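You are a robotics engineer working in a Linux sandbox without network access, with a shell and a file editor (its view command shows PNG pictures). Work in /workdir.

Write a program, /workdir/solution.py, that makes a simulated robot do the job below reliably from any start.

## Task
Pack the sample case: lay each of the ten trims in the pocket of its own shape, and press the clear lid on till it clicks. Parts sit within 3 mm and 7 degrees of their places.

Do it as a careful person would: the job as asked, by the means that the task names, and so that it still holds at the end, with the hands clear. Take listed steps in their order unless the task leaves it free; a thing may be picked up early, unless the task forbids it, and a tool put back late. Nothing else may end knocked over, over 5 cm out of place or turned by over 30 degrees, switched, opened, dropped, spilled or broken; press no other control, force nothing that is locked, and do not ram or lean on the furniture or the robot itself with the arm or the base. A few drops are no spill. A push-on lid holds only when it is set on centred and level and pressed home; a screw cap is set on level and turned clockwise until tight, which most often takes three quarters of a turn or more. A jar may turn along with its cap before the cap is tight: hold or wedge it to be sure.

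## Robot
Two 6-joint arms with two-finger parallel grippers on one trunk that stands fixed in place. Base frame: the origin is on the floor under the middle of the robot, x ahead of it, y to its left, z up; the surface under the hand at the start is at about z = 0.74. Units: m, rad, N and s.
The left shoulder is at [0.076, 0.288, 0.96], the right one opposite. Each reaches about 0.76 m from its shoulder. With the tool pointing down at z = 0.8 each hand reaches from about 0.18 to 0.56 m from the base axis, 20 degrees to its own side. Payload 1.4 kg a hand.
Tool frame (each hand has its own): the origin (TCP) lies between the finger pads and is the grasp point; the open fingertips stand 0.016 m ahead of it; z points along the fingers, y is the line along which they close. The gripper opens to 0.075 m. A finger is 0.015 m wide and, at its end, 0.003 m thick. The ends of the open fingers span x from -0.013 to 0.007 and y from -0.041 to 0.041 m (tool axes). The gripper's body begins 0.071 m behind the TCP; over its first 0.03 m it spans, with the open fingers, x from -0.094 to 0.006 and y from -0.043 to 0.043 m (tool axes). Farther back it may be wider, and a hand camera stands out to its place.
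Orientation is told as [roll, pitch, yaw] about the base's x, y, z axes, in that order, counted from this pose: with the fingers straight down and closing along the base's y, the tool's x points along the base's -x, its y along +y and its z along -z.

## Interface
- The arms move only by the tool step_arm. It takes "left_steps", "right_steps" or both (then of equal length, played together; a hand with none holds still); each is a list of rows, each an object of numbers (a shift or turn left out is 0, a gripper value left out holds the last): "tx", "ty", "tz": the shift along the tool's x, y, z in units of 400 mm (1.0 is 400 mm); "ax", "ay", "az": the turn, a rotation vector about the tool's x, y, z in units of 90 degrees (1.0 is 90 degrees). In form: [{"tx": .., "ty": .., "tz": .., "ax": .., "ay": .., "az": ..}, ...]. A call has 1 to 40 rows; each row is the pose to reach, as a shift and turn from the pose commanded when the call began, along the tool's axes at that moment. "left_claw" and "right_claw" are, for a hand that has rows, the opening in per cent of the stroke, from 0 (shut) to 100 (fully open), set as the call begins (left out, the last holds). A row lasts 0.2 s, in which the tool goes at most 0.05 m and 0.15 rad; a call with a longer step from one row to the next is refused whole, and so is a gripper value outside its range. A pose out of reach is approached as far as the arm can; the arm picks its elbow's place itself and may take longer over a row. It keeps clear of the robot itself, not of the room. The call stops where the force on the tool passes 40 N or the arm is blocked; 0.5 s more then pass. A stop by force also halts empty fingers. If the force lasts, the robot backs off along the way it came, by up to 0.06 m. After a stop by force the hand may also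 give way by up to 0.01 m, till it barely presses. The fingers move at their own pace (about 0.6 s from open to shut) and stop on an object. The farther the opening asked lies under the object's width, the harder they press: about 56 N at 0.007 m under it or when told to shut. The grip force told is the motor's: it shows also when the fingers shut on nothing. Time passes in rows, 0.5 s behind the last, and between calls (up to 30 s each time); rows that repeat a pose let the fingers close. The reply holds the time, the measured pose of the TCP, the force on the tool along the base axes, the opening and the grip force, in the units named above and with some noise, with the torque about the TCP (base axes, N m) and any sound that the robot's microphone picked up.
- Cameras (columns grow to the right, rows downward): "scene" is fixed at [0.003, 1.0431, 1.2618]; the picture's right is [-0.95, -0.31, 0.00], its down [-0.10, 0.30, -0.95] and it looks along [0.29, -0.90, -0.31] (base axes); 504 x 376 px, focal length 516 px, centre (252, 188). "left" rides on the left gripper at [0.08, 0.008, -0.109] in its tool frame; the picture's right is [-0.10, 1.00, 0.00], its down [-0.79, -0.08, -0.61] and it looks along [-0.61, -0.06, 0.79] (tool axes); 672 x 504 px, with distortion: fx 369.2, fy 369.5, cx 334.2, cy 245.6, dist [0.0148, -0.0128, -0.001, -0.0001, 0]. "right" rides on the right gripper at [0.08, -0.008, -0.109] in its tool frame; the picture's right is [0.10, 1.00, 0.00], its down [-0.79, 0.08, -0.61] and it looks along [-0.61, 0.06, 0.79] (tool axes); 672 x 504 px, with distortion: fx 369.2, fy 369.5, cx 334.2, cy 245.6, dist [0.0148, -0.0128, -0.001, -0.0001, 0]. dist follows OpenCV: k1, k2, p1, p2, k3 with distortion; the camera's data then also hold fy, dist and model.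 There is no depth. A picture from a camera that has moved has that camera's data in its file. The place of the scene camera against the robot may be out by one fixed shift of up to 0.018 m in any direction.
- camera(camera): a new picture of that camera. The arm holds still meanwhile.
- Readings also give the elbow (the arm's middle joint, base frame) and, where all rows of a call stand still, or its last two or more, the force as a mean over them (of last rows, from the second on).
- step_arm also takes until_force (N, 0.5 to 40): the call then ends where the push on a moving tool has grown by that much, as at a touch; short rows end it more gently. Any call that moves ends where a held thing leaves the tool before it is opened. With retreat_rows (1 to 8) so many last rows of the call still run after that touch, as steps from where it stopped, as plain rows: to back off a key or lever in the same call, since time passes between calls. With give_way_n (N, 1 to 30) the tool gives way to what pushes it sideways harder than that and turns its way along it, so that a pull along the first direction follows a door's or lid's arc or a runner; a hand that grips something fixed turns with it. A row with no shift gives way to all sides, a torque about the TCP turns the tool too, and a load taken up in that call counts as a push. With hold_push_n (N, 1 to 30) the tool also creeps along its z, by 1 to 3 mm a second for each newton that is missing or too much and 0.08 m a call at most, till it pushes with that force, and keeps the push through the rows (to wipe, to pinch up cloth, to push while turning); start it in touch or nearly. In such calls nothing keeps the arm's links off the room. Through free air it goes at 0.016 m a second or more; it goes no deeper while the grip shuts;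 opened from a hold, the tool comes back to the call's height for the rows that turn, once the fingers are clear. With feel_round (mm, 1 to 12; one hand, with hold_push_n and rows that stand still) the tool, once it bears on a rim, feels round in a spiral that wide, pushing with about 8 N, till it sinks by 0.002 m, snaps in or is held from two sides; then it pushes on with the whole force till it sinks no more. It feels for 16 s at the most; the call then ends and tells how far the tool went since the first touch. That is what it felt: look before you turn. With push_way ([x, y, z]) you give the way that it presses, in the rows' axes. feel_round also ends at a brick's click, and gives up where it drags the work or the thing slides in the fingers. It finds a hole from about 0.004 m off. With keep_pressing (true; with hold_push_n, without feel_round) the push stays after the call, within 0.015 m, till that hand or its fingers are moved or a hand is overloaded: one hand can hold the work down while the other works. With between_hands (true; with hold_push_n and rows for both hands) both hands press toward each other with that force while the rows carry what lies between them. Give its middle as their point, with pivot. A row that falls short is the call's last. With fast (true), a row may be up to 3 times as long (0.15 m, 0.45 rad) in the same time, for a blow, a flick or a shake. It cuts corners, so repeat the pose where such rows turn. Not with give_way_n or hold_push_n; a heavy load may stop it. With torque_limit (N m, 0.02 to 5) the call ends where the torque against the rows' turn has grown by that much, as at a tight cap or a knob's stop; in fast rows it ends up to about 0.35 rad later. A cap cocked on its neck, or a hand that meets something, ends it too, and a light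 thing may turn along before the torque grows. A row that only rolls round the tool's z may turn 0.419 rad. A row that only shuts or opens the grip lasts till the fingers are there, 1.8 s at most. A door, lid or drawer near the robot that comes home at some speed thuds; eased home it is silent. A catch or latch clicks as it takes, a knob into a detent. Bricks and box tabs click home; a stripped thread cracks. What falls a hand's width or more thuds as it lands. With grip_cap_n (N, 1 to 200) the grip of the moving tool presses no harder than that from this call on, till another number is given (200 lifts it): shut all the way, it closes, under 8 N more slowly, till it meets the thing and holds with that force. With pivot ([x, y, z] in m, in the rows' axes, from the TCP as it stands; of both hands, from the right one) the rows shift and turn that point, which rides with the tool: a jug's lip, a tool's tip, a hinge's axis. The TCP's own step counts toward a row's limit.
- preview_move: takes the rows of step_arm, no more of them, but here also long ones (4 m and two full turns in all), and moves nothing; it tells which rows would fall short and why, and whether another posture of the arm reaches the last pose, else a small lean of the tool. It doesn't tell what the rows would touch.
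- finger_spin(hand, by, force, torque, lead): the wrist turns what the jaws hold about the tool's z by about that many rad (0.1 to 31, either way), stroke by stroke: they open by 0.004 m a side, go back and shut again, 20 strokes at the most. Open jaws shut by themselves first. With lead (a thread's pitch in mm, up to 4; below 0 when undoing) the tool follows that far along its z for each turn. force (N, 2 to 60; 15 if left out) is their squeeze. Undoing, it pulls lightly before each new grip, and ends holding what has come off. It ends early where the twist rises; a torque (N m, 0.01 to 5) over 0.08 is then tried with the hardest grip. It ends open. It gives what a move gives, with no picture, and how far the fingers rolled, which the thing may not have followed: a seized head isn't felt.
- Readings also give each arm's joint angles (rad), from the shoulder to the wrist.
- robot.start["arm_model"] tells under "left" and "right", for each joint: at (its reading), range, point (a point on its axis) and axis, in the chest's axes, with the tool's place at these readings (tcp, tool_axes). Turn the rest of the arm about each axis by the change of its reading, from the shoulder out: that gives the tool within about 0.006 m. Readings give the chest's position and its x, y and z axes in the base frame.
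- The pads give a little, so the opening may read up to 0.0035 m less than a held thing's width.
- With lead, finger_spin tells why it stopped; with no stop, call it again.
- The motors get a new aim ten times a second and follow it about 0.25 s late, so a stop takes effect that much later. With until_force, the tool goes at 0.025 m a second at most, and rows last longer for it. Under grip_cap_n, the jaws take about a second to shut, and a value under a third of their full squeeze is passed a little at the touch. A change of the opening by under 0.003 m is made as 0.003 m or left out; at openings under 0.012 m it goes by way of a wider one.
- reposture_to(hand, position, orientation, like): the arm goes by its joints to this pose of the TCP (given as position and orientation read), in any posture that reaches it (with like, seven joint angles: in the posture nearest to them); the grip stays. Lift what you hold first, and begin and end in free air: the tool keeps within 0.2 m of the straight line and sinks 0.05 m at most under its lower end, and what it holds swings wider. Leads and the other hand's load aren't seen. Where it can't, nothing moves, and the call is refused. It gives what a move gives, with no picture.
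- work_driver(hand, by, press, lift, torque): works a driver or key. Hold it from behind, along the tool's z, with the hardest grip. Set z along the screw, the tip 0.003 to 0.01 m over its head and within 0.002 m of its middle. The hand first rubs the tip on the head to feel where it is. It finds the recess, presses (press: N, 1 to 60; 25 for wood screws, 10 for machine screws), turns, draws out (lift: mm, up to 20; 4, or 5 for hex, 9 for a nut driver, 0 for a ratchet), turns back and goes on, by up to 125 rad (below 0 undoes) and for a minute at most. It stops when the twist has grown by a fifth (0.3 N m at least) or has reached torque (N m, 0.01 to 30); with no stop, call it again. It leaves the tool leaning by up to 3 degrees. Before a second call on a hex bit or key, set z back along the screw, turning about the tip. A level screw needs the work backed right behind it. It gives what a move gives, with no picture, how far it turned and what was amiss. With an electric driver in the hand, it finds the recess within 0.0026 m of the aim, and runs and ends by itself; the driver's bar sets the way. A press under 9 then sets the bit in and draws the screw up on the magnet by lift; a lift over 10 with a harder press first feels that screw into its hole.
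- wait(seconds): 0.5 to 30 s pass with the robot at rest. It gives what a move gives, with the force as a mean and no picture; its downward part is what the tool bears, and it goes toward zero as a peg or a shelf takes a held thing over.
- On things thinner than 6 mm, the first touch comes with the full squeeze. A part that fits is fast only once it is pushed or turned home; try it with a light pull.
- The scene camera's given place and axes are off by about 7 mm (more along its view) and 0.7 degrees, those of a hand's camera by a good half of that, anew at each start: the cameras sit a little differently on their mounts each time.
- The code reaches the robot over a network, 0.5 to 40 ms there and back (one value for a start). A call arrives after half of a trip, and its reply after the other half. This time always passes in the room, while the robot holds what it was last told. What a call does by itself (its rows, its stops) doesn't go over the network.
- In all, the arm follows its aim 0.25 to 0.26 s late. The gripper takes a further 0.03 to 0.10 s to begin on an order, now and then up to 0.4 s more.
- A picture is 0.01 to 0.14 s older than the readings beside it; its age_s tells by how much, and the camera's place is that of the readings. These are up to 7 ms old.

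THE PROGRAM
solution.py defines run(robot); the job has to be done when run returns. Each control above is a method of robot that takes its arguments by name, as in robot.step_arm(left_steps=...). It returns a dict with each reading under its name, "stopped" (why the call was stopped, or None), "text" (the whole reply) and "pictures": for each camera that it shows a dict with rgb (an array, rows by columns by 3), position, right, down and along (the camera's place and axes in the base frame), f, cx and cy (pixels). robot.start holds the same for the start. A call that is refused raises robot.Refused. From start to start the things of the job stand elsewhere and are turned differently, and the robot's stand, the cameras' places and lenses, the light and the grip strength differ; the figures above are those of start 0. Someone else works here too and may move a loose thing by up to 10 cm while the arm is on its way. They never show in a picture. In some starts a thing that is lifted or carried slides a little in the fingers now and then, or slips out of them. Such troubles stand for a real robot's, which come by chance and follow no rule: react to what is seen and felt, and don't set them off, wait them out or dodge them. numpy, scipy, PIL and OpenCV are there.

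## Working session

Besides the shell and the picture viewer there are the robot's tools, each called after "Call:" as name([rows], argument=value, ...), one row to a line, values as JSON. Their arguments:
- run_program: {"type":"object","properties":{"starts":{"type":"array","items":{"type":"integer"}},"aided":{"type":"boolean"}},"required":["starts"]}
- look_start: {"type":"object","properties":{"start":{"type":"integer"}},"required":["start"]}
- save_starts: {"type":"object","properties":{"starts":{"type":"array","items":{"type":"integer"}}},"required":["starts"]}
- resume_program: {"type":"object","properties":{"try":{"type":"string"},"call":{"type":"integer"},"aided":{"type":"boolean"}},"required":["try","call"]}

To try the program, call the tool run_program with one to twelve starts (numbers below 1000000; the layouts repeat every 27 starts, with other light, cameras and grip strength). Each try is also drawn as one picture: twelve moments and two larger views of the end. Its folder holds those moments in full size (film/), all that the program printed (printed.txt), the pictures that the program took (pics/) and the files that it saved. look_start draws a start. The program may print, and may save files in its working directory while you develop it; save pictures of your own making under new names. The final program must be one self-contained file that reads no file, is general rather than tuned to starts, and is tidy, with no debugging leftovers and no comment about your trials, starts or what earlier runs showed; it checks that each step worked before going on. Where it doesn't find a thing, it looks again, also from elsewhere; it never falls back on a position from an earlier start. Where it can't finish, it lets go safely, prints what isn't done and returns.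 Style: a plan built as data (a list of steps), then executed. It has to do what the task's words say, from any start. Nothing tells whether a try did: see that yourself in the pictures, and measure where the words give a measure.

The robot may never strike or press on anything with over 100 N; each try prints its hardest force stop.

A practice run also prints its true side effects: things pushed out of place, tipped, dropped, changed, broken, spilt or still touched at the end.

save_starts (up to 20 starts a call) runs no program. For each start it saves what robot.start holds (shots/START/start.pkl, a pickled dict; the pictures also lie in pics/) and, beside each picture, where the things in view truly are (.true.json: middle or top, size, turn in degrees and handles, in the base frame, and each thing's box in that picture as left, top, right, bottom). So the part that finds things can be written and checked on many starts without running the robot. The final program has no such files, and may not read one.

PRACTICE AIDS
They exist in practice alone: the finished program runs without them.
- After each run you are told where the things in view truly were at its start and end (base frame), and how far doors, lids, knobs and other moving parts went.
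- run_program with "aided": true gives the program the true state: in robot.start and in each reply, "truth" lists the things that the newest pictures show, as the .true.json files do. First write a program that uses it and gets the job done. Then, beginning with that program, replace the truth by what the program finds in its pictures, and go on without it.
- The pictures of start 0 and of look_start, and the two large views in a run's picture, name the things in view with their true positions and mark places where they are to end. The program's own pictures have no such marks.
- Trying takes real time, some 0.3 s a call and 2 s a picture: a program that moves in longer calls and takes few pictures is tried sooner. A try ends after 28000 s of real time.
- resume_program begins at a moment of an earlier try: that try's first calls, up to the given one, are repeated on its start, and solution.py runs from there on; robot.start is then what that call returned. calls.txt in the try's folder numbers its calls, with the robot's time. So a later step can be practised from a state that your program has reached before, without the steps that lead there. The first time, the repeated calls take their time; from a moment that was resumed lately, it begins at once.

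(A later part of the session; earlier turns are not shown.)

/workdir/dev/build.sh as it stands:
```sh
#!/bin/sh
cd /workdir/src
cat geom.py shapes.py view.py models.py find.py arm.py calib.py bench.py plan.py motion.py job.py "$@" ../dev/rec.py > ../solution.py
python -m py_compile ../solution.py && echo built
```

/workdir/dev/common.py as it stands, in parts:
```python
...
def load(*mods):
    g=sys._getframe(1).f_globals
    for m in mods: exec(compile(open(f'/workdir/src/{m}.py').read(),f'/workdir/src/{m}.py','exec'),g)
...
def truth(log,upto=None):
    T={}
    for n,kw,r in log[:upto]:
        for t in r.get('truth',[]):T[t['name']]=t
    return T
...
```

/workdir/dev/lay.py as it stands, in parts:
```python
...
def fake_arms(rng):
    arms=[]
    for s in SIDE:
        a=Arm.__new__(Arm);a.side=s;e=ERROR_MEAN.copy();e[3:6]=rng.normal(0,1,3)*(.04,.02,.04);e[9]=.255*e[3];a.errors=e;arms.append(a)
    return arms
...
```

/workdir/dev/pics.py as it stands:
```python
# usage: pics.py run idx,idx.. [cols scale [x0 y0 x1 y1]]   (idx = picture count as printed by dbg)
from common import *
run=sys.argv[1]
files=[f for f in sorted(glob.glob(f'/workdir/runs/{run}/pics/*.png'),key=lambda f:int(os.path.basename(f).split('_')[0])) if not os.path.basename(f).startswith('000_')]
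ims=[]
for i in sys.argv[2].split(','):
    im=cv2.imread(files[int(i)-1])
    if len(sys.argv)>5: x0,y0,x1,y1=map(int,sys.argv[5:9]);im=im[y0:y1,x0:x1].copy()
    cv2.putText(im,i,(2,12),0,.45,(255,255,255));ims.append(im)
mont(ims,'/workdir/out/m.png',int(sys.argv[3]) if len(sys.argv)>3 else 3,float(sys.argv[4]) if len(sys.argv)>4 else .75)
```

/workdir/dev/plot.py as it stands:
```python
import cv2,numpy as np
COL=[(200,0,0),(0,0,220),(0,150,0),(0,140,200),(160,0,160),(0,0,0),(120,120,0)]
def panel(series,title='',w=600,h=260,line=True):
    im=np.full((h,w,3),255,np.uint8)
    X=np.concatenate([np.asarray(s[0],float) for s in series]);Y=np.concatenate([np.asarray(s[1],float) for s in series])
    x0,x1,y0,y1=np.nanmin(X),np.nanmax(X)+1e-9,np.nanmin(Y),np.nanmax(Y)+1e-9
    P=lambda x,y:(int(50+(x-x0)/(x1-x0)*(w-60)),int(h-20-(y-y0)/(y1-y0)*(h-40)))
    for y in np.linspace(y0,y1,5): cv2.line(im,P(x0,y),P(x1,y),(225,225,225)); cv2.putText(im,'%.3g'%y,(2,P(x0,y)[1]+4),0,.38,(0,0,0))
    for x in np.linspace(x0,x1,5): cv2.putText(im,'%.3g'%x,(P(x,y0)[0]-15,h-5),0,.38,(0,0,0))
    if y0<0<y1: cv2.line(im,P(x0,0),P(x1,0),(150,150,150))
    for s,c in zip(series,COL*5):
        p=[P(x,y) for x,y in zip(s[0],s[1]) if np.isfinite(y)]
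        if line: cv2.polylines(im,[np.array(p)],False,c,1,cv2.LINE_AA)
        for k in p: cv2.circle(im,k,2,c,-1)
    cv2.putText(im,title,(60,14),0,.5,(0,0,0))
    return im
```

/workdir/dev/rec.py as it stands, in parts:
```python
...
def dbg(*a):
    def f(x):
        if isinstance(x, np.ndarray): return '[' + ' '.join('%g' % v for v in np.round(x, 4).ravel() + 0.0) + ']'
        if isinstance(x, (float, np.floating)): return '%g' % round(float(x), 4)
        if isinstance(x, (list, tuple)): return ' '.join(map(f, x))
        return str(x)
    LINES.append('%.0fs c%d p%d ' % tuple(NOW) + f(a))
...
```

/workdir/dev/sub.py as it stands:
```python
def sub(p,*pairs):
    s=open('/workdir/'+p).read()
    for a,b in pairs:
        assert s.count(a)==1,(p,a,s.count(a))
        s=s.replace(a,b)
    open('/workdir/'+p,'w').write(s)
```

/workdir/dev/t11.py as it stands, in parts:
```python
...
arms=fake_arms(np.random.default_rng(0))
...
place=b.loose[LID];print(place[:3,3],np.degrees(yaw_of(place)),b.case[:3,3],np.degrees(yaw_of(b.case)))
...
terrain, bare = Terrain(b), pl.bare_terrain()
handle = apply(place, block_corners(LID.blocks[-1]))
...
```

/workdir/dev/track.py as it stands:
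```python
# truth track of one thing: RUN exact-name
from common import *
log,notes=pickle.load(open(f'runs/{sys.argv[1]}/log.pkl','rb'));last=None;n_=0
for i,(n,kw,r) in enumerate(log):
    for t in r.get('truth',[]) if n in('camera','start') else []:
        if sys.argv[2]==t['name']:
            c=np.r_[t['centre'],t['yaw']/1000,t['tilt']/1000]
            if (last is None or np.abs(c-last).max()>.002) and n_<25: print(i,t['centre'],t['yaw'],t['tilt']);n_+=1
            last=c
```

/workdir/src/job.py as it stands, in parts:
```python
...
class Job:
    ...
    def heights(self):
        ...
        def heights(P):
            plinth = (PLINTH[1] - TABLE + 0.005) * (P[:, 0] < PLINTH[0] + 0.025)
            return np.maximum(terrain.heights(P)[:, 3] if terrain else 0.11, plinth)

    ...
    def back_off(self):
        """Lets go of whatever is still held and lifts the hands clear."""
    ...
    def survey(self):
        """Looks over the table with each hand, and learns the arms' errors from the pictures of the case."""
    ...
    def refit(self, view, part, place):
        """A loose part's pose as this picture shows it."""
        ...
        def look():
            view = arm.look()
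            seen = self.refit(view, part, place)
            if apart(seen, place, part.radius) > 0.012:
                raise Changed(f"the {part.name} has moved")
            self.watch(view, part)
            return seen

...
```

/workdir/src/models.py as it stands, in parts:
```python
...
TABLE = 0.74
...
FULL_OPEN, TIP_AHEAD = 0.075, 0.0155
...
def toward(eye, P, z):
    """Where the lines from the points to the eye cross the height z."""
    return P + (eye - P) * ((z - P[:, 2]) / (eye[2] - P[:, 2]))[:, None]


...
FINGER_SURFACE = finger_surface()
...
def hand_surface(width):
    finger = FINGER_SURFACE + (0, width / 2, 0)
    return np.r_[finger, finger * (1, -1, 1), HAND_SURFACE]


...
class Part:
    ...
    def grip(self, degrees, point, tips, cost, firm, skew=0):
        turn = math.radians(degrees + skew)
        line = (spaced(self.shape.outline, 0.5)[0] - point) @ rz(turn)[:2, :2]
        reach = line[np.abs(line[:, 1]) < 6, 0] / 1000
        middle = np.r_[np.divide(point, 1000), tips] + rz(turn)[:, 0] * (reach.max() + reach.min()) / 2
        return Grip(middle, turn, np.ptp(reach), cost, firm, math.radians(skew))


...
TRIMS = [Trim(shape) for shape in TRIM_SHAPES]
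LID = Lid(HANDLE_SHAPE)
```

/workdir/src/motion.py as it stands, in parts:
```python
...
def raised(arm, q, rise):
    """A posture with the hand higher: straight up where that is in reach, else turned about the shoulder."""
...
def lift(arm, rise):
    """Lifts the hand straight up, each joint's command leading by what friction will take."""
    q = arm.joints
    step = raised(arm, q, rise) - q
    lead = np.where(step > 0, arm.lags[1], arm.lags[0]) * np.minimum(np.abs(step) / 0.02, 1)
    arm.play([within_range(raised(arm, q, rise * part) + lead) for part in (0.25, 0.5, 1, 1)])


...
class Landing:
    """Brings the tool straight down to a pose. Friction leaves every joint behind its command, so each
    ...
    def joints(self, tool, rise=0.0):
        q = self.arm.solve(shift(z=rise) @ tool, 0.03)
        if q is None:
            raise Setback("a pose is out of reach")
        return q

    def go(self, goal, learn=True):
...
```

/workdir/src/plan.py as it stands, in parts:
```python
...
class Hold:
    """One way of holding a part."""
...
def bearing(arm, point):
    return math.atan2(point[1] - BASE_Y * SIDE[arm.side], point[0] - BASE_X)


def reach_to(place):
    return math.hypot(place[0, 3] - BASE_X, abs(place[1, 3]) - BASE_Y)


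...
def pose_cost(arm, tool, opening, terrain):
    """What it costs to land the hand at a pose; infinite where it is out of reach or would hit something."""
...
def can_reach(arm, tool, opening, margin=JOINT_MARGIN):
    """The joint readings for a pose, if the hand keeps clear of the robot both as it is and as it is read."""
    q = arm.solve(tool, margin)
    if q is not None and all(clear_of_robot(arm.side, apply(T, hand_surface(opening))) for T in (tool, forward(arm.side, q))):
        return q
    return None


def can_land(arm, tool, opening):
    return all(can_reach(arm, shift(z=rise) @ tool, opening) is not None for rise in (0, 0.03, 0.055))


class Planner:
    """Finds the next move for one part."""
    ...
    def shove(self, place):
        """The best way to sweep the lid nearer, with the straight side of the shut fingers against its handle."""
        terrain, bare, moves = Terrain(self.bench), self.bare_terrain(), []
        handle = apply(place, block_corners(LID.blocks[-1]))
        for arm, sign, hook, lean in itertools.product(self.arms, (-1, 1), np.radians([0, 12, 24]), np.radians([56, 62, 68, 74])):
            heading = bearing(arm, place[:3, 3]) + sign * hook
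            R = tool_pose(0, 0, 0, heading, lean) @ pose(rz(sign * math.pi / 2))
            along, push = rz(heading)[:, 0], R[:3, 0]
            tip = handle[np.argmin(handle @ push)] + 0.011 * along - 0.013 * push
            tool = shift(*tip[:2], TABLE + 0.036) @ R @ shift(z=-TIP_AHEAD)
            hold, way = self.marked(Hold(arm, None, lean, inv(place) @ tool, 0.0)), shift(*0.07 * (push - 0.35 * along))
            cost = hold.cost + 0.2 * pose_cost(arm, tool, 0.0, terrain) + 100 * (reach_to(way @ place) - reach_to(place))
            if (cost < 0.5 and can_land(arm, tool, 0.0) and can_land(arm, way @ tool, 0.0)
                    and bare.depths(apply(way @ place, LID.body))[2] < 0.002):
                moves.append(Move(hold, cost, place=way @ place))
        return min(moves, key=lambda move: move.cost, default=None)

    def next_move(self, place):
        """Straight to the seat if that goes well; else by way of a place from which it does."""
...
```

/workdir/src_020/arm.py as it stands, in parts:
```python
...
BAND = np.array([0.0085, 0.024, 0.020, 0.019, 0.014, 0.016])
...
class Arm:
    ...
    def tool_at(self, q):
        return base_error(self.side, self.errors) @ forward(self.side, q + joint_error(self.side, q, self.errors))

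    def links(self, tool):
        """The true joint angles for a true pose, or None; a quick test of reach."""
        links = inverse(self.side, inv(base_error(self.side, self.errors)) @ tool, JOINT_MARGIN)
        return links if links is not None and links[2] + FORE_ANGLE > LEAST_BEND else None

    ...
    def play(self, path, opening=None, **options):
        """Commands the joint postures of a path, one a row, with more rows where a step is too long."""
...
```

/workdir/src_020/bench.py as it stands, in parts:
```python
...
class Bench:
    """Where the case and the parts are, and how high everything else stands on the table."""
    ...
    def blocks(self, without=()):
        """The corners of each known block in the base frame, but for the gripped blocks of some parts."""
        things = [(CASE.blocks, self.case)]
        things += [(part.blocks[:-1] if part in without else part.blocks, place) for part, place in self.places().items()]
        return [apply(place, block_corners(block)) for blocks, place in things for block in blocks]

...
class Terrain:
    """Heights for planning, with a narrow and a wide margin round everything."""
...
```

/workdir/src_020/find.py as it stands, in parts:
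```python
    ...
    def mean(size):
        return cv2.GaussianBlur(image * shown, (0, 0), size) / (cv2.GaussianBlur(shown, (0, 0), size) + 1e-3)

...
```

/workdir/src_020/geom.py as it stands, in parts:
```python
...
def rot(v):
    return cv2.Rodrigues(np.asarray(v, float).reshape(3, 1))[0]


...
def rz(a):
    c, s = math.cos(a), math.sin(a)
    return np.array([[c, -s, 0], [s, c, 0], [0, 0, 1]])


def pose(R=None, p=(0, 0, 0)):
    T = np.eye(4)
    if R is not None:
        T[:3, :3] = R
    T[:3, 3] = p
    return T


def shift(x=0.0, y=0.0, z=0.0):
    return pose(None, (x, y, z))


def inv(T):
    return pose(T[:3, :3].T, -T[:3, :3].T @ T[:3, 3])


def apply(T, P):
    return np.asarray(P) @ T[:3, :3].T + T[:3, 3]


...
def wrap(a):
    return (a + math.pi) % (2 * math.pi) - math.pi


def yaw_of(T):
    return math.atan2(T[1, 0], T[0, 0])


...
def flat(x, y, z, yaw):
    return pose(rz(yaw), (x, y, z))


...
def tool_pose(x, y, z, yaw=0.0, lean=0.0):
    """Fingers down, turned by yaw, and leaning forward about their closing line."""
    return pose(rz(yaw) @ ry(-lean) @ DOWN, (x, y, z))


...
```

View /workdir/out/m.png

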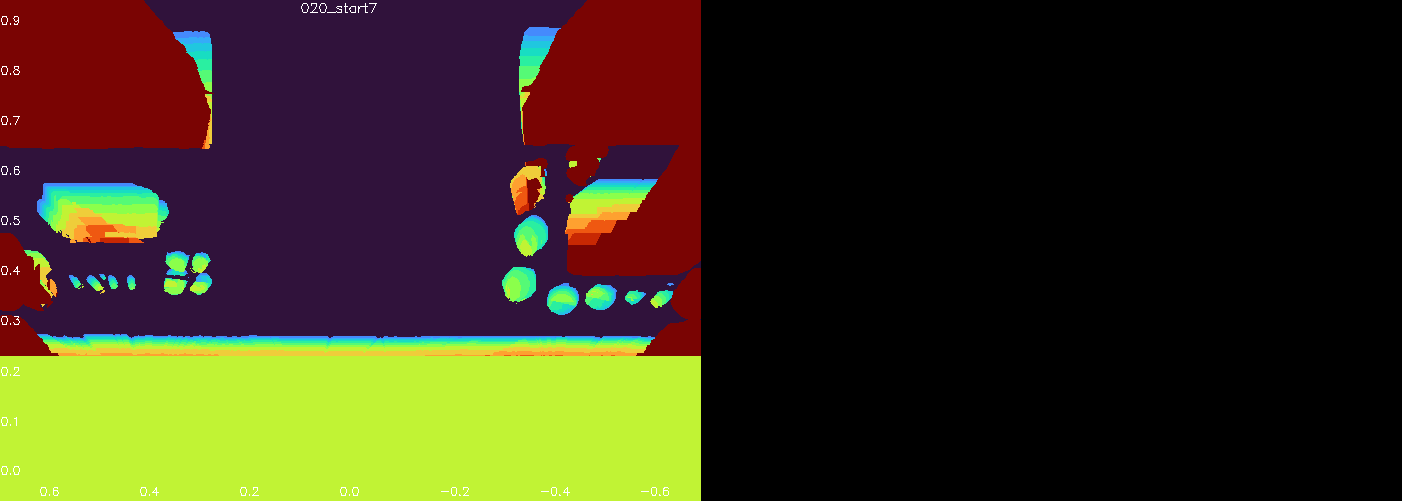

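View /workdir/runs/020_start7/film.png

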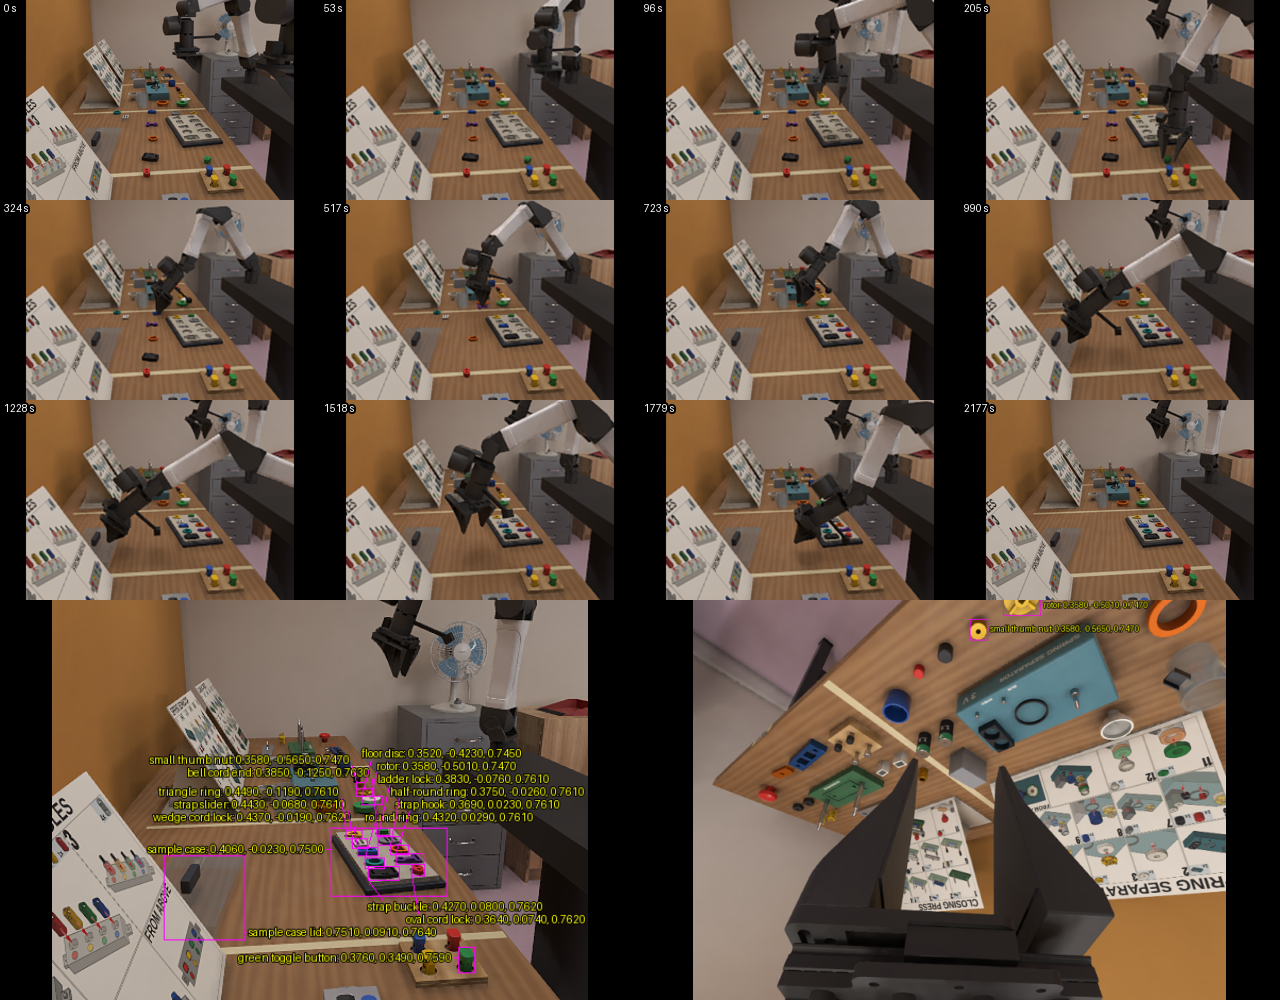

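```bash
cd /workdir && cat >> dev/t11.py <<'EOF'
print()
for lean in np.radians([62,65,68,74]):
    arm=arms[0];sign=-1;heading = bearing(arm, place[:3, 3])
    R = tool_pose(0, 0, 0, heading, lean) @ pose(rz(sign * math.pi / 2))
    along, push = rz(heading)[:, 0], R[:3, 0]
    tip = handle[np.argmin(handle @ push)] + 0.011 * along - 0.013 * push
    tool = shift(*tip[:2], TABLE + 0.036) @ R @ shift(z=-TIP_AHEAD)
    hand=hand_surface(0.);P=apply(tool,hand);P[:, 2] -= 0.045 * np.maximum(-hand[:, 2], 0)
    D=terrain.heights(P)+TABLE-P[:,2:]
    print(np.degrees(lean),tip,D.max(0),hand[D[:,0].argmax()],P[D[:,0].argmax()],hand[D[:,1].argmax()],P[D[:,1].argmax()],[can_reach(arm,shift(z=r)@tool,0) is not None for r in (0,.03,.055)])
log,_=pickle.load(open('runs/020_start7/log.pkl','rb'));T=truth(log)
for n,t in T.items():
    if 'leaflet' in n or 'lid' in n: print(n,{a:b for a,b in t.items() if a in('centre','size','yaw','foot_top_z','tilt')})
EOF
PYTHONPATH=$PYTHONPATH:dev python dev/t11.py | tail -9; cat dev/x_drag.py | head -60; grep -v "  case\|sync" runs/023_start7/dbg.txt | tail -30
```

```text
62.0 [0.772 0.13  0.764] [-0.004 -0.028  0.013  0.04 ] [-0.06   0.052 -0.071] [0.694 0.218 0.768] [-0.094  0.052 -0.071] [0.703 0.25  0.768] [False, True, True]
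65.0 [0.772 0.13  0.764] [ 0.002 -0.022  0.013  0.047] [-0.06   0.052 -0.071] [0.694 0.218 0.762] [-0.094  0.052 -0.071] [0.704 0.25  0.762] [True, True, True]
68.0 [0.772 0.13  0.764] [ 0.007 -0.017  0.014  0.053] [-0.06   0.052 -0.071] [0.695 0.218 0.757] [-0.094  0.052 -0.071] [0.705 0.25  0.757] [True, True, True]
74.0 [0.772 0.13  0.764] [ 0.017 -0.007  0.017  0.067] [-0.06   0.052 -0.071] [0.697 0.217 0.747] [-0.094  0.052 -0.071] [0.707 0.249 0.747] [True, True, True]
strap slider {'centre': [0.443, -0.068, 0.761], 'size': [0.033, 0.024, 0.01], 'yaw': 96.0, 'tilt': 0, 'foot_top_z': [0.756, 0.766]}
sample case lid {'centre': [0.751, 0.091, 0.764], 'size': [0.258, 0.132, 0.048], 'yaw': -97.0, 'tilt': 0, 'foot_top_z': [0.74, 0.788]}
separator leaflet {'centre': [0.789, -0.555, 0.873], 'size': [0.42, 0.193, 0.265], 'yaw': -90.0, 'tilt': 0, 'foot_top_z': [0.74, 1.005]}
toggle leaflet {'centre': [0.779, 0.49, 0.873], 'size': [0.42, 0.193, 0.265], 'yaw': -90.0, 'tilt': 0, 'foot_top_z': [0.74, 1.005]}


def run(robot):
    job = Job(robot); job.survey(); bench = job.bench
    rolls = itertools.cycle([85, 0, -60, 105, 35, -85, 60, -105, -35])
    def true(part):
        for n, kw, r in robot.log[::-1]:
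            for t in r.get('truth', []):
                if t['name'] == (part.name if part is not LID else 'sample case lid'): return np.array(t['centre']), t['yaw'], t['tilt']
    far = sorted(TRIMS, key=lambda p: -reach_to(bench.loose[p]))[:7]
    for part in [LID] + far + [LID] + far + far[:4]:
        if part not in bench.loose: continue
        place = bench.loose[part]; pl = job.planner(part); terrain = pl.bare_terrain()
        arm = job.arms['left' if place[1, 3] > 0 else 'right']; move = None
        for _ in range(9):
            roll = next(rolls)
            for turn in np.radians([0, -25, 25, -50, 50]):
                way = rz(math.atan2(BASE_Y * SIDE[arm.side] - place[1, 3], BASE_X - place[0, 3]) + turn)[:, 0]
                stops = [shift(*way * s) @ place for s in (0.015, 0.03, 0.045)]
                if any(terrain.depths(apply(s, part.body))[2] > 0.002 for s in stops): continue
                for hold in pl.presses(place, arm, way, (46, 51, 40), (roll,)):
                    if all(pose_cost(arm, s @ hold.tool, 0.0, terrain) < 9 and can_land(arm, s @ hold.tool, 0.0) for s in [place] + stops):
                        move = Move(hold, 0, place=stops[-1]); break
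                if move: break
            if move: break
        if not move: continue
        a = true(part)
        try: job.carry_out(part, move)
        except Setback as e:
            dbg('RESULT', part.name, roll, e); job.back_off()
        else:
            b = true(part)
            dbg('RESULT', part.name, 'lean', round(math.degrees(move.hold.lean)), 'roll', roll, 'dir', round(math.degrees(yaw_of(inv(place) @ pose(rz(math.atan2(way[1], way[0])))))), 'r', reach_to(place), 'along', round((b[0] - a[0]) @ way * 1e3), 'across', round(np.cross(b[0] - a[0], way)[2] * 1e3), 'yaw', b[1] - a[1], 'tilt', a[2], b[2])
        if part not in bench.loose:
            with contextlib.suppress(Setback): job.locate(part)
834s c7 p0   landed [-0.6 0.3 2.2] dq [1 -10 10 0 -2 4] lag [-10 34 10 -19 16 12]
839s c9 p0   landed [0.1 -0.2 0.1] dq [1 -2 5 -5 -2 1] lag [-10 34 7 -14 18 11]
841s c11 p0 RESULT middle 50 0 8 0.9 stopped in row 6 (left hand): the arm was blocked (hand on s
850s c19 p1   landed [-1.1 0.1 -2.7] dq [-1 3 2 1 4 4] lag [-8 25 13 -19 11 10]
855s c21 p1   landed [-0.2 -0.7 0.6] dq [-1 -1 0 2 -1 -1] lag [-8 27 14 -21 13 12]
857s c23 p1 RESULT corner 50 0 8 0.4 stopped in row 6 (left hand): the arm was blocked (hand on s
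865s c31 p2   landed [-0.1 -1.2 0.9] dq [-1 -5 9 -8 0 1] lag [-8 32 6 -11 14 12]
870s c33 p2   landed [0 0.6 0.7] dq [1 -3 4 -2 1 1] lag [-9 34 3 -10 13 11]
872s c35 p2 RESULT corner 50 0 8 0.9 stopped in row 6 (left hand): the arm was blocked (hand on s
884s c43 p3   landed [-1.2 -0.4 -2] dq [0 1 0 6 -2 3] lag [-8 28 -20 -21 16 9]
888s c45 p3   landed [-0.4 0 0.1] dq [-1 0 -4 8 3 -2] lag [-8 29 -17 -28 12 12]
894s c49 p3 RESULT corner 50 85 8 0.9 stopped in row 12 (left hand): the arm was blocked (hand on 
896s c53 p4 RESULT corner 44 0 8 0.9 a pose is out of reach
907s c61 p5   landed [1.2 -0.4 1.7] dq [0 1 -7 2 -1 1] lag [-8 28 17 -21 15 10]
912s c63 p5   landed [0.1 -0.1 0.6] dq [1 -4 8 -8 -3 1] lag [-9 32 9 -13 17 10]
914s c65 p5 RESULT corner 50 0 14 0.9 stopped in row 8 (left hand): the arm was blocked (hand on s
916s c69 p6 RESULT corner 44 0 14 0.9 a pose is out of reach
918s c73 p7 RESULT corner 38 0 8 0.9 a pose is out of reach
920s c77 p8 RESULT corner 38 0 14 0.4 a pose is out of reach
928s c85 p9   landed [0.8 1.2 -1.6] dq [2 8 -11 5 1 1] lag [-10 21 23 -23 13 10]
933s c87 p9   landed [-0.6 -1.1 1.8] dq [-1 -8 10 -5 -1 -1] lag [-9 30 11 -18 14 11]
941s c98 p10 RESULT corner 50 0 4 0.9 r 0.6612 tip [-44 7 -23] spot [0 0 0] F -3.2 0.7 6.1 7.6 -1.1 1 lid [0.748 0.087] -96
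952s c104 p10   landed [-0.5 -1.7 2.2] dq [-2 -8 9 -4 1 1] lag [-7 35 6 -16 14 9]
957s c106 p10   landed [0.5 -0.1 0.7] dq [1 -1 0 -1 -1 -5] lag [-8 35 7 -15 15 14]
959s c108 p10 RESULT corner 44 60 8 0.9 stopped in row 5 (left hand): the arm was blocked (hand on s
961s c112 p11 RESULT corner 30 0 8 0.9 a pose is out of reach
```

```bash
cd /workdir && PYTHONPATH=$PYTHONPATH:dev python - <<'EOF'
from sub import sub
sub('src/plan.py',
("np.radians([56, 62, 68, 74])):","np.radians([56, 61, 65, 69, 74])):"),
("""            tip = handle[np.argmin(handle @ push)] + 0.011 * along - 0.013 * push
            tool = shift(*tip[:2], TABLE + 0.036) @ R @ shift(z=-TIP_AHEAD)
""","""            first = (handle @ push).min()
            tip = (first - 0.013) * push + (np.mean(handle[handle @ push < first + 0.006] @ along) + 0.011) * along
            tool = shift(*tip[:2], TABLE + 0.038) @ R @ shift(z=-TIP_AHEAD)
"""))
EOF
cat > dev/t12.py <<'EOF'
from lay import *
log,notes=pickle.load(open('runs/024_start7/log.pkl','rb'));k=[n[3] for n in notes if n[0]=='bench'][-1]
b=Bench();b.relief=k['relief'];b.case=k['case'];b.packed={p:p.seats[0] for p in TRIMS};b.loose={LID:k['loose']['lid']};b.corners=b.blocks()+[np.array([(.3,-.3,.74),(.3,.3,.74),(.7,.25,.74),(.7,-.25,.74)])]
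arms=fake_arms(np.random.default_rng(0))
for a in arms:a.errors=k['arms'][a.side][0]
P=b.loose[LID];s=''
for k in range(5):
    b.loose={LID:P};m=Planner(b,arms,LID).next_move(P)
    if not m: s+='X';break
    s+=' %s%d%s(%.1f)'%(m.hold.arm.side[0],round(np.degrees(m.hold.lean)),'s' if m.hold.grip is None else 'g%d'%round(np.degrees(m.hold.grip.turn)),m.cost)
    if m.seat is not None: break
    P=m.place;s+='%.3f %s'%(reach_to(P),P[:2,3])
print(s)
EOF
PYTHONPATH=$PYTHONPATH:dev python dev/t12.py
```

```text
 l69s(-2.0)0.700 [0.705 0.027] l60g0(8.7)0.504 [0.55  0.184] l20g90(0.6)
```

```bash
cd /workdir && python - <<'EOF'
import re
EOF
PYTHONPATH=$PYTHONPATH:dev python dev/mkresume.py 020_start7 564 && dev/build.sh ../dev/x_state.py
```

```text
10 ['lid']
built
```

Call:
resume_program(try="020_start7", call=564, aided=true)

```text
start 7: the program ran to its end; ended at 1426 s after 365 calls; force stops 0; side effects: none; picture: runs/025_start7/film.png
truly, at the start (base frame, m): sample case middle [0.406, -0.023, 0.75], turned -84.0 degrees; strap buckle middle [0.575, 0.179, 0.746], turned 69.0 degrees; round ring middle [0.7, -0.26, 0.745], turned -73.0 degrees; wedge cord lock middle [0.54, -0.247, 0.746], turned 63.0 degrees; strap slider middle [0.659, -0.192, 0.745], turned 86.0 degrees; triangle ring middle [0.359, -0.202, 0.745], turned -79.0 degrees; oval cord lock middle [0.591, 0.267, 0.746], turned 93.0 degrees; strap hook middle [0.551, -0.095, 0.745], turned 80.0 degrees; half-round ring middle [0.557, 0.043, 0.745], turned 2.0 degrees; ladder lock middle [0.437, -0.216, 0.745], turned -11.0 degrees; bell cord end middle [0.407, 0.217, 0.747], turned -33.0 degrees; sample case lid middle [0.749, 0.087, 0.764], turned -96.0 degrees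; drum hood middle [0.385, -0.337, 0.75], turned -90.0 degrees; toggle spring middle [0.38, 0.436, 0.753], turned -90.0 degrees; toggle spring middle [0.38, 0.472, 0.753], turned -90.0 degrees; toggle spring middle [0.38, 0.508, 0.753], turned -90.0 degrees
truly, at the end (base frame, m): sample case middle [0.406, -0.023, 0.75], turned -84.0 degrees; strap buckle middle [0.427, 0.08, 0.762], turned -83.0 degrees; round ring middle [0.432, 0.029, 0.761], turned -60.0 degrees; wedge cord lock middle [0.437, -0.019, 0.762], turned -84.0 degrees; strap slider middle [0.443, -0.068, 0.761], turned 96.0 degrees; triangle ring middle [0.449, -0.119, 0.761], turned -83.0 degrees; oval cord lock middle [0.364, 0.074, 0.762], turned 94.0 degrees; strap hook middle [0.369, 0.023, 0.761], turned -84.0 degrees; half-round ring middle [0.375, -0.026, 0.761], turned -83.0 degrees; ladder lock middle [0.383, -0.076, 0.761], turned -84.0 degrees; bell cord end middle [0.385, -0.125, 0.763], turned -87.0 degrees; sample case lid middle [0.721, 0.017, 0.764], turned -93.0 degrees; rotor middle [0.358, -0.501, 0.747], turned -70.0 degrees; small thumb nut middle [0.358, -0.565, 0.747], turned -90.0 degrees; floor disc middle [0.352, -0.423, 0.745], turned -90.0 degrees; toggle spring middle [0.38, 0.508, 0.753], turned -90.0 degrees
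press the lid on: the lid cannot be reached
press the lid on: the lid cannot be reached
press the lid on: the lid cannot be reached
press the lid on: the lid cannot be reached
press the lid on: the lid cannot be reached
press the lid on: the lid cannot be reached
press the lid on: the lid cannot be reached
press the lid on: the lid cannot be reached
press the lid on: the lid cannot be reached
not done: lid
```

```bash
cd /workdir && grep -v "  case\|sync\|seated" runs/025_start7/dbg.txt | head -30; PYTHONPATH=$PYTHONPATH:dev python dev/track.py 025_start7 "sample case lid" | tail -8
```

```text
883s c36 p8 MOVE lid left 69 drag -1.9977
889s c39 p9   refit lid 0.95 0.95 0.56 [3 -2.8 -0.7 -2.7 5.5 -3.9]
894s c41 p9   landed [-1.2 -2.2 1.9] dq [-3 -11 11 3 4 2] lag [-5 35 -31 -22 10 14]
894s c42 p10   refit lid 0.97 0.97 0.41 [-3.5 0.9 -0.7 -0.6 -0.3 1.2]
900s c46 p10   landed [0.9 0.5 0.7] dq [1 1 -5 4 4 2] lag [-6 32 -24 -25 7 12]
908s c53 p11 found lid 0.8023 [0.7319 0.0531 0.7385] 85 0.0026
908s c53 p11   dragged [-0.0152 -0.0345 -0.0001] [-0.0441 -0.0596 0]
908s c53 p11 MOVE lid left 65 drag -2.3668
910s c56 p12   refit lid 0.88 0.88 0.47 [1.1 -0.8 -0.2 1.8 0.5 -0.4]
916s c58 p12   landed [0.6 1.1 0.4] dq [4 3 -6 2 -8 2] lag [-11 25 -18 -23 19 13]
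916s c59 p13   refit lid 0.91 0.91 0.38 [-0.8 -0.5 0 0.1 -4.5 11.4]
922s c63 p13   landed [-1 -1.7 2.5] dq [-4 -13 18 -6 7 -5] lag [-6 39 -37 -16 11 18]
930s c70 p14 found lid 0.8787 [0.7177 0.0178 0.738] 87 0.006
930s c70 p14   dragged [-0.0155 -0.0356 -0.0004] [-0.0471 -0.0573 0]
930s c70 p14 FAILED press the lid on the lid cannot be reached
992s c106 p22 FAILED press the lid on the lid cannot be reached
1053s c142 p30 FAILED press the lid on the lid cannot be reached
1114s c178 p38 FAILED press the lid on the lid cannot be reached
1175s c214 p46 FAILED press the lid on the lid cannot be reached
1236s c250 p54 FAILED press the lid on the lid cannot be reached
1296s c286 p62 FAILED press the lid on the lid cannot be reached
1356s c322 p70 FAILED press the lid on the lid cannot be reached
1417s c358 p78 FAILED press the lid on the lid cannot be reached
0 [0.749, 0.087, 0.764] -96.0 0
53 [0.735, 0.052, 0.764] -95.0 0
70 [0.721, 0.017, 0.764] -93.0 0
```

```bash
cd /workdir && cat > dev/t13.py <<'EOF'
from common import *
load('geom','shapes','view','models','find','arm')
run=sys.argv[1];log,notes=pickle.load(open(f'runs/{run}/log.pkl','rb'));k=[n[3] for n in notes if n[0]=='bench'][-1]
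side=sys.argv[4] if len(sys.argv)>4 else 'left'
a=Arm.__new__(Arm);a.side=side;a.errors=k['arms'][side][0]
for i in range(int(sys.argv[2]),int(sys.argv[3])):
    n,kw,r=log[i]
    if n in('step_arm','reposture_to'):
        a.reply=r;T=a.tool_at(a.joints);print(i,n,len(kw.get(side+'_steps',[])),np.round(apply(T,(0,0,TIP_AHEAD)),4),np.round(T[:3,2],2),r[side+'_contact_force'],r[side+'_width'],r['stopped'])
EOF
PYTHONPATH=$PYTHONPATH:dev python dev/t13.py 025_start7 40 70; python dev/pics.py 025_start7 9,10,12,13 2 1 2>&1 | tail -1 || true
```

```text
41 step_arm 23 [0.763 0.125 0.82 ] [ 0.89 -0.28 -0.37] [-6.1, 1.2, 2.3] 0.04 None
44 step_arm 1 [0.764 0.125 0.821] [ 0.89 -0.28 -0.36] [-6.4, 1.6, 2.1] 0.0 None
46 step_arm 22 [0.766 0.131 0.777] [ 0.89 -0.27 -0.36] [-7.3, 1.9, 2.4] 0.0 None
48 step_arm 23 [0.719 0.076 0.766] [ 0.89 -0.27 -0.38] [6.2, -1.0, -3.4] 0.0 None
50 step_arm 5 [0.718 0.077 0.842] [ 0.89 -0.27 -0.38] [4.5, -0.6, -2.6] 0.0 None
52 step_arm 2 [0.717 0.077 0.839] [ 0.88 -0.27 -0.39] [5.6, -1.2, -1.9] 0.0745 None
55 step_arm 6 [0.716 0.115 0.827] [ 0.85 -0.3  -0.43] [4.4, -1.4, -1.7] 0.0396 None
58 step_arm 23 [0.752 0.097 0.816] [ 0.85 -0.32 -0.42] [-5.6, 1.9, 1.6] 0.0396 None
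61 step_arm 1 [0.753 0.097 0.818] [ 0.85 -0.31 -0.42] [-6.5, 2.9, 1.6] 0.0 None
63 step_arm 22 [0.751 0.094 0.779] [ 0.85 -0.3  -0.42] [-6.5, 0.7, 2.8] 0.0 None
65 step_arm 23 [0.702 0.042 0.766] [ 0.85 -0.3  -0.44] [6.0, -1.4, -3.1] 0.0 None
67 step_arm 5 [0.701 0.042 0.84 ] [ 0.84 -0.3  -0.45] [4.4, -1.5, -2.5] 0.0 None
69 step_arm 2 [0.699 0.043 0.837] [ 0.84 -0.29 -0.46] [4.1, -1.3, -1.8] 0.0751 None
```

```bash
cd /workdir && cat dev/lidreach.py; PYTHONPATH=$PYTHONPATH:dev timeout 500 python dev/lidreach.py
```

```text
from lay import *
E=pickle.load(open('out/errs.pkl','rb'));E.sort(key=lambda e:e[2][9])
b=Bench();b.relief[:]=0;b.case=flat(.3,-.3,.761,0)
def arm_of(e):
    a=Arm.__new__(Arm);a.side=e[1];a.errors=e[2];return a
base=list(LID.grips)
hi=lambda turns,x,z:[LID.grip(90+t,(s*x,0),z,1,False) for t in turns for s in(-1,1)]
ln=lambda z:[LID.grip(0,(0,y),z,1,False) for y in(-3,3)]
sets={'now':(base,LEANS),'hi':(base+hi((0,-12,12),27,.039)+ln(.039),np.radians([46,51,56,60,63,66])),'hi24':(base+hi((0,-15,15,-30,30),27,.039)+ln(.039),np.radians([46,51,56,60,63,66]))}
for e in (E[0],E[len(E)//4],E[len(E)//2],E[-2]):
    a=arm_of(e);print(e[0],e[1],np.round(e[2][[3,9]]*1e3))
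    for name,(g,leans) in sets.items():
        LID.grips=g;LEANS=leans;H=holds_of(LID,[a]);row=[]
        for yaw in (0,15,30,45,60,75,90):
            lo,hi_=.62,.8
            for _ in range(6):
                r=(lo+hi_)/2;P=flat(.06+r,.3*SIDE[a.side],.74,math.radians(yaw));b.loose={LID:P};t=Terrain(b,[LID])
                ok=any(pose_cost(a,P@h.tool,h.grip.opening,t)<99 and can_land(a,P@h.tool,h.grip.opening) for h in H)
                lo,hi_=(r,hi_) if ok else (lo,r)
            row.append(round(lo*1e3))
        print('  ',name,row)
7 left [-51. -12.]
   now [735, 735, 732, 721, 696, 707, 713]
   hi [741, 738, 732, 721, 696, 710, 716]
   hi24 [741, 738, 735, 724, 696, 710, 716]
0 right [-22.  -4.]
   now [749, 749, 747, 735, 710, 721, 730]
   hi [755, 752, 747, 735, 710, 724, 730]
   hi24 [755, 752, 749, 738, 713, 724, 730]
8 left [12.  2.]
   now [755, 755, 752, 741, 716, 727, 732]
   hi [758, 758, 752, 741, 716, 730, 735]
   hi24 [758, 758, 755, 744, 718, 730, 735]
3 left [72. 20.]
   now [755, 755, 752, 741, 716, 727, 732]
   hi [758, 758, 752, 741, 716, 730, 735]
   hi24 [758, 758, 755, 744, 718, 730, 735]
```

```bash
cd /workdir && cat > dev/x_wall.py <<'EOF'


def run(robot):
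    job = Job(robot); job.survey(); bench = job.bench; arm = job.arms['left']
    def true():
        for n, kw, r in robot.log[::-1]:
            for t in r.get('truth', []):
                if t['name'] == 'sample case lid': return flat(*t['centre'][:2], TABLE, math.radians(t['yaw']))
    for pad, slant in ((False, 55), (True, 55), (True, 65), (False, 40)):
        place = bench.loose[LID]; terrain = Terrain(bench); best = None
        end = 1 if place[1, 0] > 0 else -1
        inward = -end * place[:3, 0]; toward = -np.sign(place[0, 1]) * place[:3, 1]
        opening = 0.07 if pad else 0.0
        for back, lean, turn, tilt in itertools.product((0.02, 0.03, 0.04), (35, 42, 47, 51), (0, 0.5, 1), (15,) if pad else (0,)):
            spot = place[:3, 3] - 0.129 * inward + back * toward
            h0 = bearing(arm, spot); h = h0 + turn * wrap(math.atan2(-toward[1], -toward[0]) - h0)
            R = pose(rot(-rz(h)[:, 0] * math.radians(tilt))) @ tool_pose(0, 0, 0, h, math.radians(lean))
            F = apply(R, FINGER_SURFACE + (0, opening / 2, 0)); F[:, 2] += 0.013 - F[:, 2].min(); dz = F[0, 2] - apply(R, FINGER_SURFACE[0] + (0, opening / 2, 0))[2]
            if not pad: F = np.r_[F, apply(R, FINGER_SURFACE * (1, -1, 1)) + (0, 0, dz)]
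            low = F[F[:, 2] < 0.026]; c = low[np.argmax(low @ inward)]
            tool = shift(*(spot - 0.009 * inward - c)[:2], TABLE + dz) @ R
            way = 0.07 * (inward * math.cos(math.radians(slant)) + toward * math.sin(math.radians(slant)))
            cost = pose_cost(arm, tool, opening, terrain) + 20 * back - 0.3 * turn
            if cost < math.inf and can_land(arm, tool, opening) and (best is None or cost < best[0]): best = (cost, tool, way, back, lean, turn)
        if best is None: dbg('RESULT none', pad); continue
        cost, tool, way, back, lean, turn = best
        hold = Hold(arm, None, lean, inv(place) @ tool, 0.0)
        try:
            landing = Landing(arm, tool, LID.CLEAR)
            job.go(arm, raised(arm, landing.joints(tool), 0.07), opening=0.04)
            view = arm.look(); place = job.refit(view, LID, place); a = true(); tool = place @ hold.tool
            arm.play([arm.aimed_joints], opening)
            landing.go(tool)
            dbg('RESULT start', pad, slant, back, lean, turn, arm.tool[:3, 3], a[:2, 3], math.degrees(yaw_of(a)))
            path = [shift(*0.009 * inward * s) @ tool for s in (0.5, 1)] + [shift(*0.009 * inward + way * s) @ tool for s in np.linspace(0.1, 1, 10)]
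            Q = np.array([landing.joints(T) for T in path])
            lag = np.maximum(np.abs(landing.lag), BAND) * np.clip((Q[-1] - Q[1]) / 0.03, -1, 1)
            for i in (0, 4, 8):
                arm.play([q + (lag if i + k > 1 else landing.lag * (0, 1, 1, 1, 1, 1) + lag * (1, 0, 0, 0, 0, 0)) for k, q in enumerate(Q[i:i + 4])])
                robot.camera(camera='scene'); b = true()
                dbg('RESULT step', np.round((arm.tool - path[i + 3])[:3, 3] * 1e3), 'tip', np.round((arm.tool - tool)[:3, 3] @ np.c_[inward, toward] * 1e3), 'lid', np.round((b - a)[:3, 3] @ np.c_[inward, toward] * 1e3), math.degrees(wrap(yaw_of(b) - yaw_of(a))), 'r', reach_to(b), arm.reply['left_contact_force'])
            lift(arm, 0.08)
        except Setback as e:
            dbg('RESULT', e); job.back_off()
        bench.loose[LID] = true()
EOF
dev/build.sh ../dev/x_state.py ../dev/x_wall.py
```

```text
built
```

Call:
resume_program(try="020_start7", call=564, aided=true)

```text
start 7: the program ran to its end; ended at 821 s after 3 calls; force stops 0; side effects: none; picture: runs/026_start7/film.png
truly, at the start (base frame, m): sample case middle [0.406, -0.023, 0.75], turned -84.0 degrees; strap buckle middle [0.575, 0.179, 0.746], turned 69.0 degrees; round ring middle [0.7, -0.26, 0.745], turned -73.0 degrees; wedge cord lock middle [0.54, -0.247, 0.746], turned 63.0 degrees; strap slider middle [0.659, -0.192, 0.745], turned 86.0 degrees; triangle ring middle [0.359, -0.202, 0.745], turned -79.0 degrees; oval cord lock middle [0.591, 0.267, 0.746], turned 93.0 degrees; strap hook middle [0.551, -0.095, 0.745], turned 80.0 degrees; half-round ring middle [0.557, 0.043, 0.745], turned 2.0 degrees; ladder lock middle [0.437, -0.216, 0.745], turned -11.0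 degrees; bell cord end middle [0.407, 0.217, 0.747], turned -33.0 degrees; sample case lid middle [0.749, 0.087, 0.764], turned -96.0 degrees; drum hood middle [0.385, -0.337, 0.75], turned -90.0 degrees; toggle spring middle [0.38, 0.436, 0.753], turned -90.0 degrees; toggle spring middle [0.38, 0.472, 0.753], turned -90.0 degrees; toggle spring middle [0.38, 0.508, 0.753], turned -90.0 degrees
truly, at the end (base frame, m): sample case middle [0.406, -0.023, 0.75], turned -84.0 degrees; strap buckle middle [0.427, 0.08, 0.762], turned -83.0 degrees; round ring middle [0.432, 0.029, 0.761], turned -60.0 degrees; wedge cord lock middle [0.437, -0.019, 0.762], turned -84.0 degrees; strap slider middle [0.443, -0.068, 0.761], turned 96.0 degrees; triangle ring middle [0.449, -0.119, 0.761], turned -83.0 degrees; oval cord lock middle [0.364, 0.074, 0.762], turned 94.0 degrees; strap hook middle [0.369, 0.023, 0.761], turned -84.0 degrees; half-round ring middle [0.375, -0.026, 0.761], turned -83.0 degrees; ladder lock middle [0.383, -0.076, 0.761], turned -84.0 degrees; bell cord end middle [0.385, -0.125, 0.763], turned -87.0 degrees; sample case lid middle [0.749, 0.087, 0.764], turned -96.0 degrees; drum hood middle [0.385, -0.337, 0.75], turned -90.0 degrees; rotor middle [0.358, -0.501, 0.747], turned -70.0 degrees; small thumb nut middle [0.358, -0.565, 0.747], turned -90.0 degrees; floor disc middle [0.352, -0.423, 0.745], turned -90.0 degrees
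```

```bash
cd /workdir && grep -v "  case\|sync\|seated" runs/026_start7/dbg.txt | head -40
```

```text
0s c0 p0 RESULT none False
0s c0 p0 RESULT none True
0s c0 p0 RESULT none True
0s c0 p0 RESULT none False
```

```bash
cd /workdir && cat > dev/t14.py <<'EOF'
from lay import *
log,notes=pickle.load(open('runs/024_start7/log.pkl','rb'));k=[n[3] for n in notes if n[0]=='bench'][-1]
bench=b=Bench();b.relief=k['relief'];b.case=k['case'];b.packed={p:p.seats[0] for p in TRIMS};b.loose={LID:k['loose']['lid']};b.corners=b.blocks()
arms=fake_arms(np.random.default_rng(0))
for a in arms:a.errors=k['arms'][a.side][0]
arm=arms[0]
for pad in (False,True):
        place = bench.loose[LID]; terrain = Terrain(bench); best = None
        end = 1 if place[1, 0] > 0 else -1
        inward = -end * place[:3, 0]; toward = -np.sign(place[0, 1]) * place[:3, 1]
        opening = 0.07 if pad else 0.0
        for back, lean, turn, tilt in itertools.product((0.03, 0.045), (42, 47, 51), (0, 1), (15,) if pad else (0,)):
            spot = place[:3, 3] - 0.129 * inward + back * toward
            h0 = bearing(arm, spot); h = h0 + turn * wrap(math.atan2(-toward[1], -toward[0]) - h0)
            R = pose(rot(-rz(h)[:, 0] * math.radians(tilt))) @ tool_pose(0, 0, 0, h, math.radians(lean))
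            F = apply(R, FINGER_SURFACE + (0, opening / 2, 0)); F[:, 2] += 0.013 - F[:, 2].min(); dz = F[0, 2] - apply(R, FINGER_SURFACE[0] + (0, opening / 2, 0))[2]
            if not pad: F = np.r_[F, apply(R, FINGER_SURFACE * (1, -1, 1)) + (0, 0, dz)]
            low = F[F[:, 2] < 0.026]; c = low[np.argmax(low @ inward)]
            tool = shift(*(spot - 0.009 * inward - c)[:2], TABLE + dz) @ R
            hand=hand_surface(opening);P=apply(tool,hand);P[:, 2] -= 0.045 * np.maximum(-hand[:, 2], 0)
            D=terrain.heights(P)+TABLE-P[:,2:]
            print(pad,back,lean,turn,tool[:3,3],arm.links(tool) is not None,can_land(arm,tool,opening),D.max(0)[:2],hand[D[:,0].argmax()],P[D[:,1].argmax()])
EOF
PYTHONPATH=$PYTHONPATH:dev python dev/t14.py
```

```text
False 0.03 42 0 [0.739 0.232 0.769] False False [-0.013  0.227] [0.006 0.    0.015] [0.693 0.29  0.813]
False 0.03 42 1 [0.739 0.232 0.769] False False [-0.013  0.227] [0.006 0.    0.015] [0.692 0.29  0.813]
False 0.03 47 0 [0.738 0.232 0.768] False False [-0.013  0.232] [0.006 0.    0.015] [0.688 0.291 0.808]
False 0.03 47 1 [0.738 0.232 0.768] False False [-0.013  0.232] [0.006 0.    0.015] [0.687 0.29  0.808]
False 0.03 51 0 [0.742 0.233 0.767] True False [-0.013  0.237] [0.006 0.    0.015] [0.689 0.292 0.803]
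False 0.03 51 1 [0.742 0.233 0.767] True False [-0.013  0.237] [0.006 0.    0.015] [0.688 0.291 0.803]
False 0.045 42 0 [0.724 0.234 0.769] False False [-0.013  0.227] [0.006 0.    0.015] [0.678 0.292 0.813]
False 0.045 42 1 [0.724 0.234 0.769] False False [-0.013  0.227] [0.006 0.    0.015] [0.677 0.291 0.813]
False 0.045 47 0 [0.723 0.234 0.768] True False [-0.013  0.232] [0.006 0.    0.015] [0.673 0.292 0.808]
False 0.045 47 1 [0.723 0.234 0.768] True False [-0.013  0.232] [0.006 0.    0.015] [0.672 0.292 0.808]
False 0.045 51 0 [0.727 0.234 0.767] True True [-0.013  0.237] [0.006 0.    0.015] [0.674 0.293 0.803]
False 0.045 51 1 [0.727 0.234 0.767] True True [-0.013  0.237] [0.006 0.    0.015] [0.673 0.292 0.803]
True 0.03 42 0 [0.724 0.199 0.778] False False [-0.008  0.211] [ 0.006 -0.035  0.015] [0.722 0.279 0.829]
True 0.03 42 1 [0.725 0.198 0.778] False False [-0.008  0.211] [ 0.006 -0.035  0.015] [0.721 0.279 0.829]
True 0.03 47 0 [0.723 0.199 0.777] True False [-0.008  0.213] [ 0.006 -0.035  0.015] [0.715 0.28  0.827]
True 0.03 47 1 [0.723 0.198 0.777] True False [-0.008  0.213] [ 0.006 -0.035  0.015] [0.714 0.279 0.827]
True 0.03 51 0 [0.722 0.199 0.777] True True [-0.008  0.215] [ 0.006 -0.035  0.015] [0.709 0.28  0.825]
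True 0.03 51 1 [0.722 0.198 0.777] True True [-0.008  0.215] [ 0.006 -0.035  0.015] [0.708 0.28  0.825]
True 0.045 42 0 [0.709 0.2   0.778] True False [-0.008  0.211] [ 0.006 -0.035  0.015] [0.707 0.281 0.829]
True 0.045 42 1 [0.71  0.2   0.778] True False [-0.008  0.204] [ 0.006 -0.035  0.015] [0.715 0.282 0.836]
True 0.045 47 0 [0.708 0.2   0.777] True True [-0.008  0.213] [ 0.006 -0.035  0.015] [0.7   0.281 0.827]
True 0.045 47 1 [0.708 0.2   0.777] True True [-0.008  0.205] [ 0.006 -0.035  0.015] [0.707 0.282 0.835]
True 0.045 51 0 [0.707 0.2   0.777] True True [-0.008  0.206] [ 0.006 -0.035  0.015] [0.701 0.283 0.834]
True 0.045 51 1 [0.707 0.2   0.777] True True [-0.008  0.206] [ 0.006 -0.035  0.015] [0.7   0.283 0.834]
```

```bash
cd /workdir && PYTHONPATH=$PYTHONPATH:dev python - <<'EOF'
from sub import sub
sub('dev/x_wall.py',
("    def true():","    bench.relief[(Bench.POINTS[..., 0] > 0.6) & (Bench.POINTS[..., 0] < 0.75) & (Bench.POINTS[..., 1] > 0.26) & (Bench.POINTS[..., 1] < 0.34)] = 0.03\n    def true():"),
("(0.02, 0.03, 0.04)","(0.02, 0.03, 0.04, 0.045)"),
("((False, 55), (True, 55), (True, 65), (False, 40))","((True, 60), (True, 65), (False, 50), (False, 40))"))
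EOF
dev/build.sh ../dev/x_state.py ../dev/x_wall.py
```

```text
built
```

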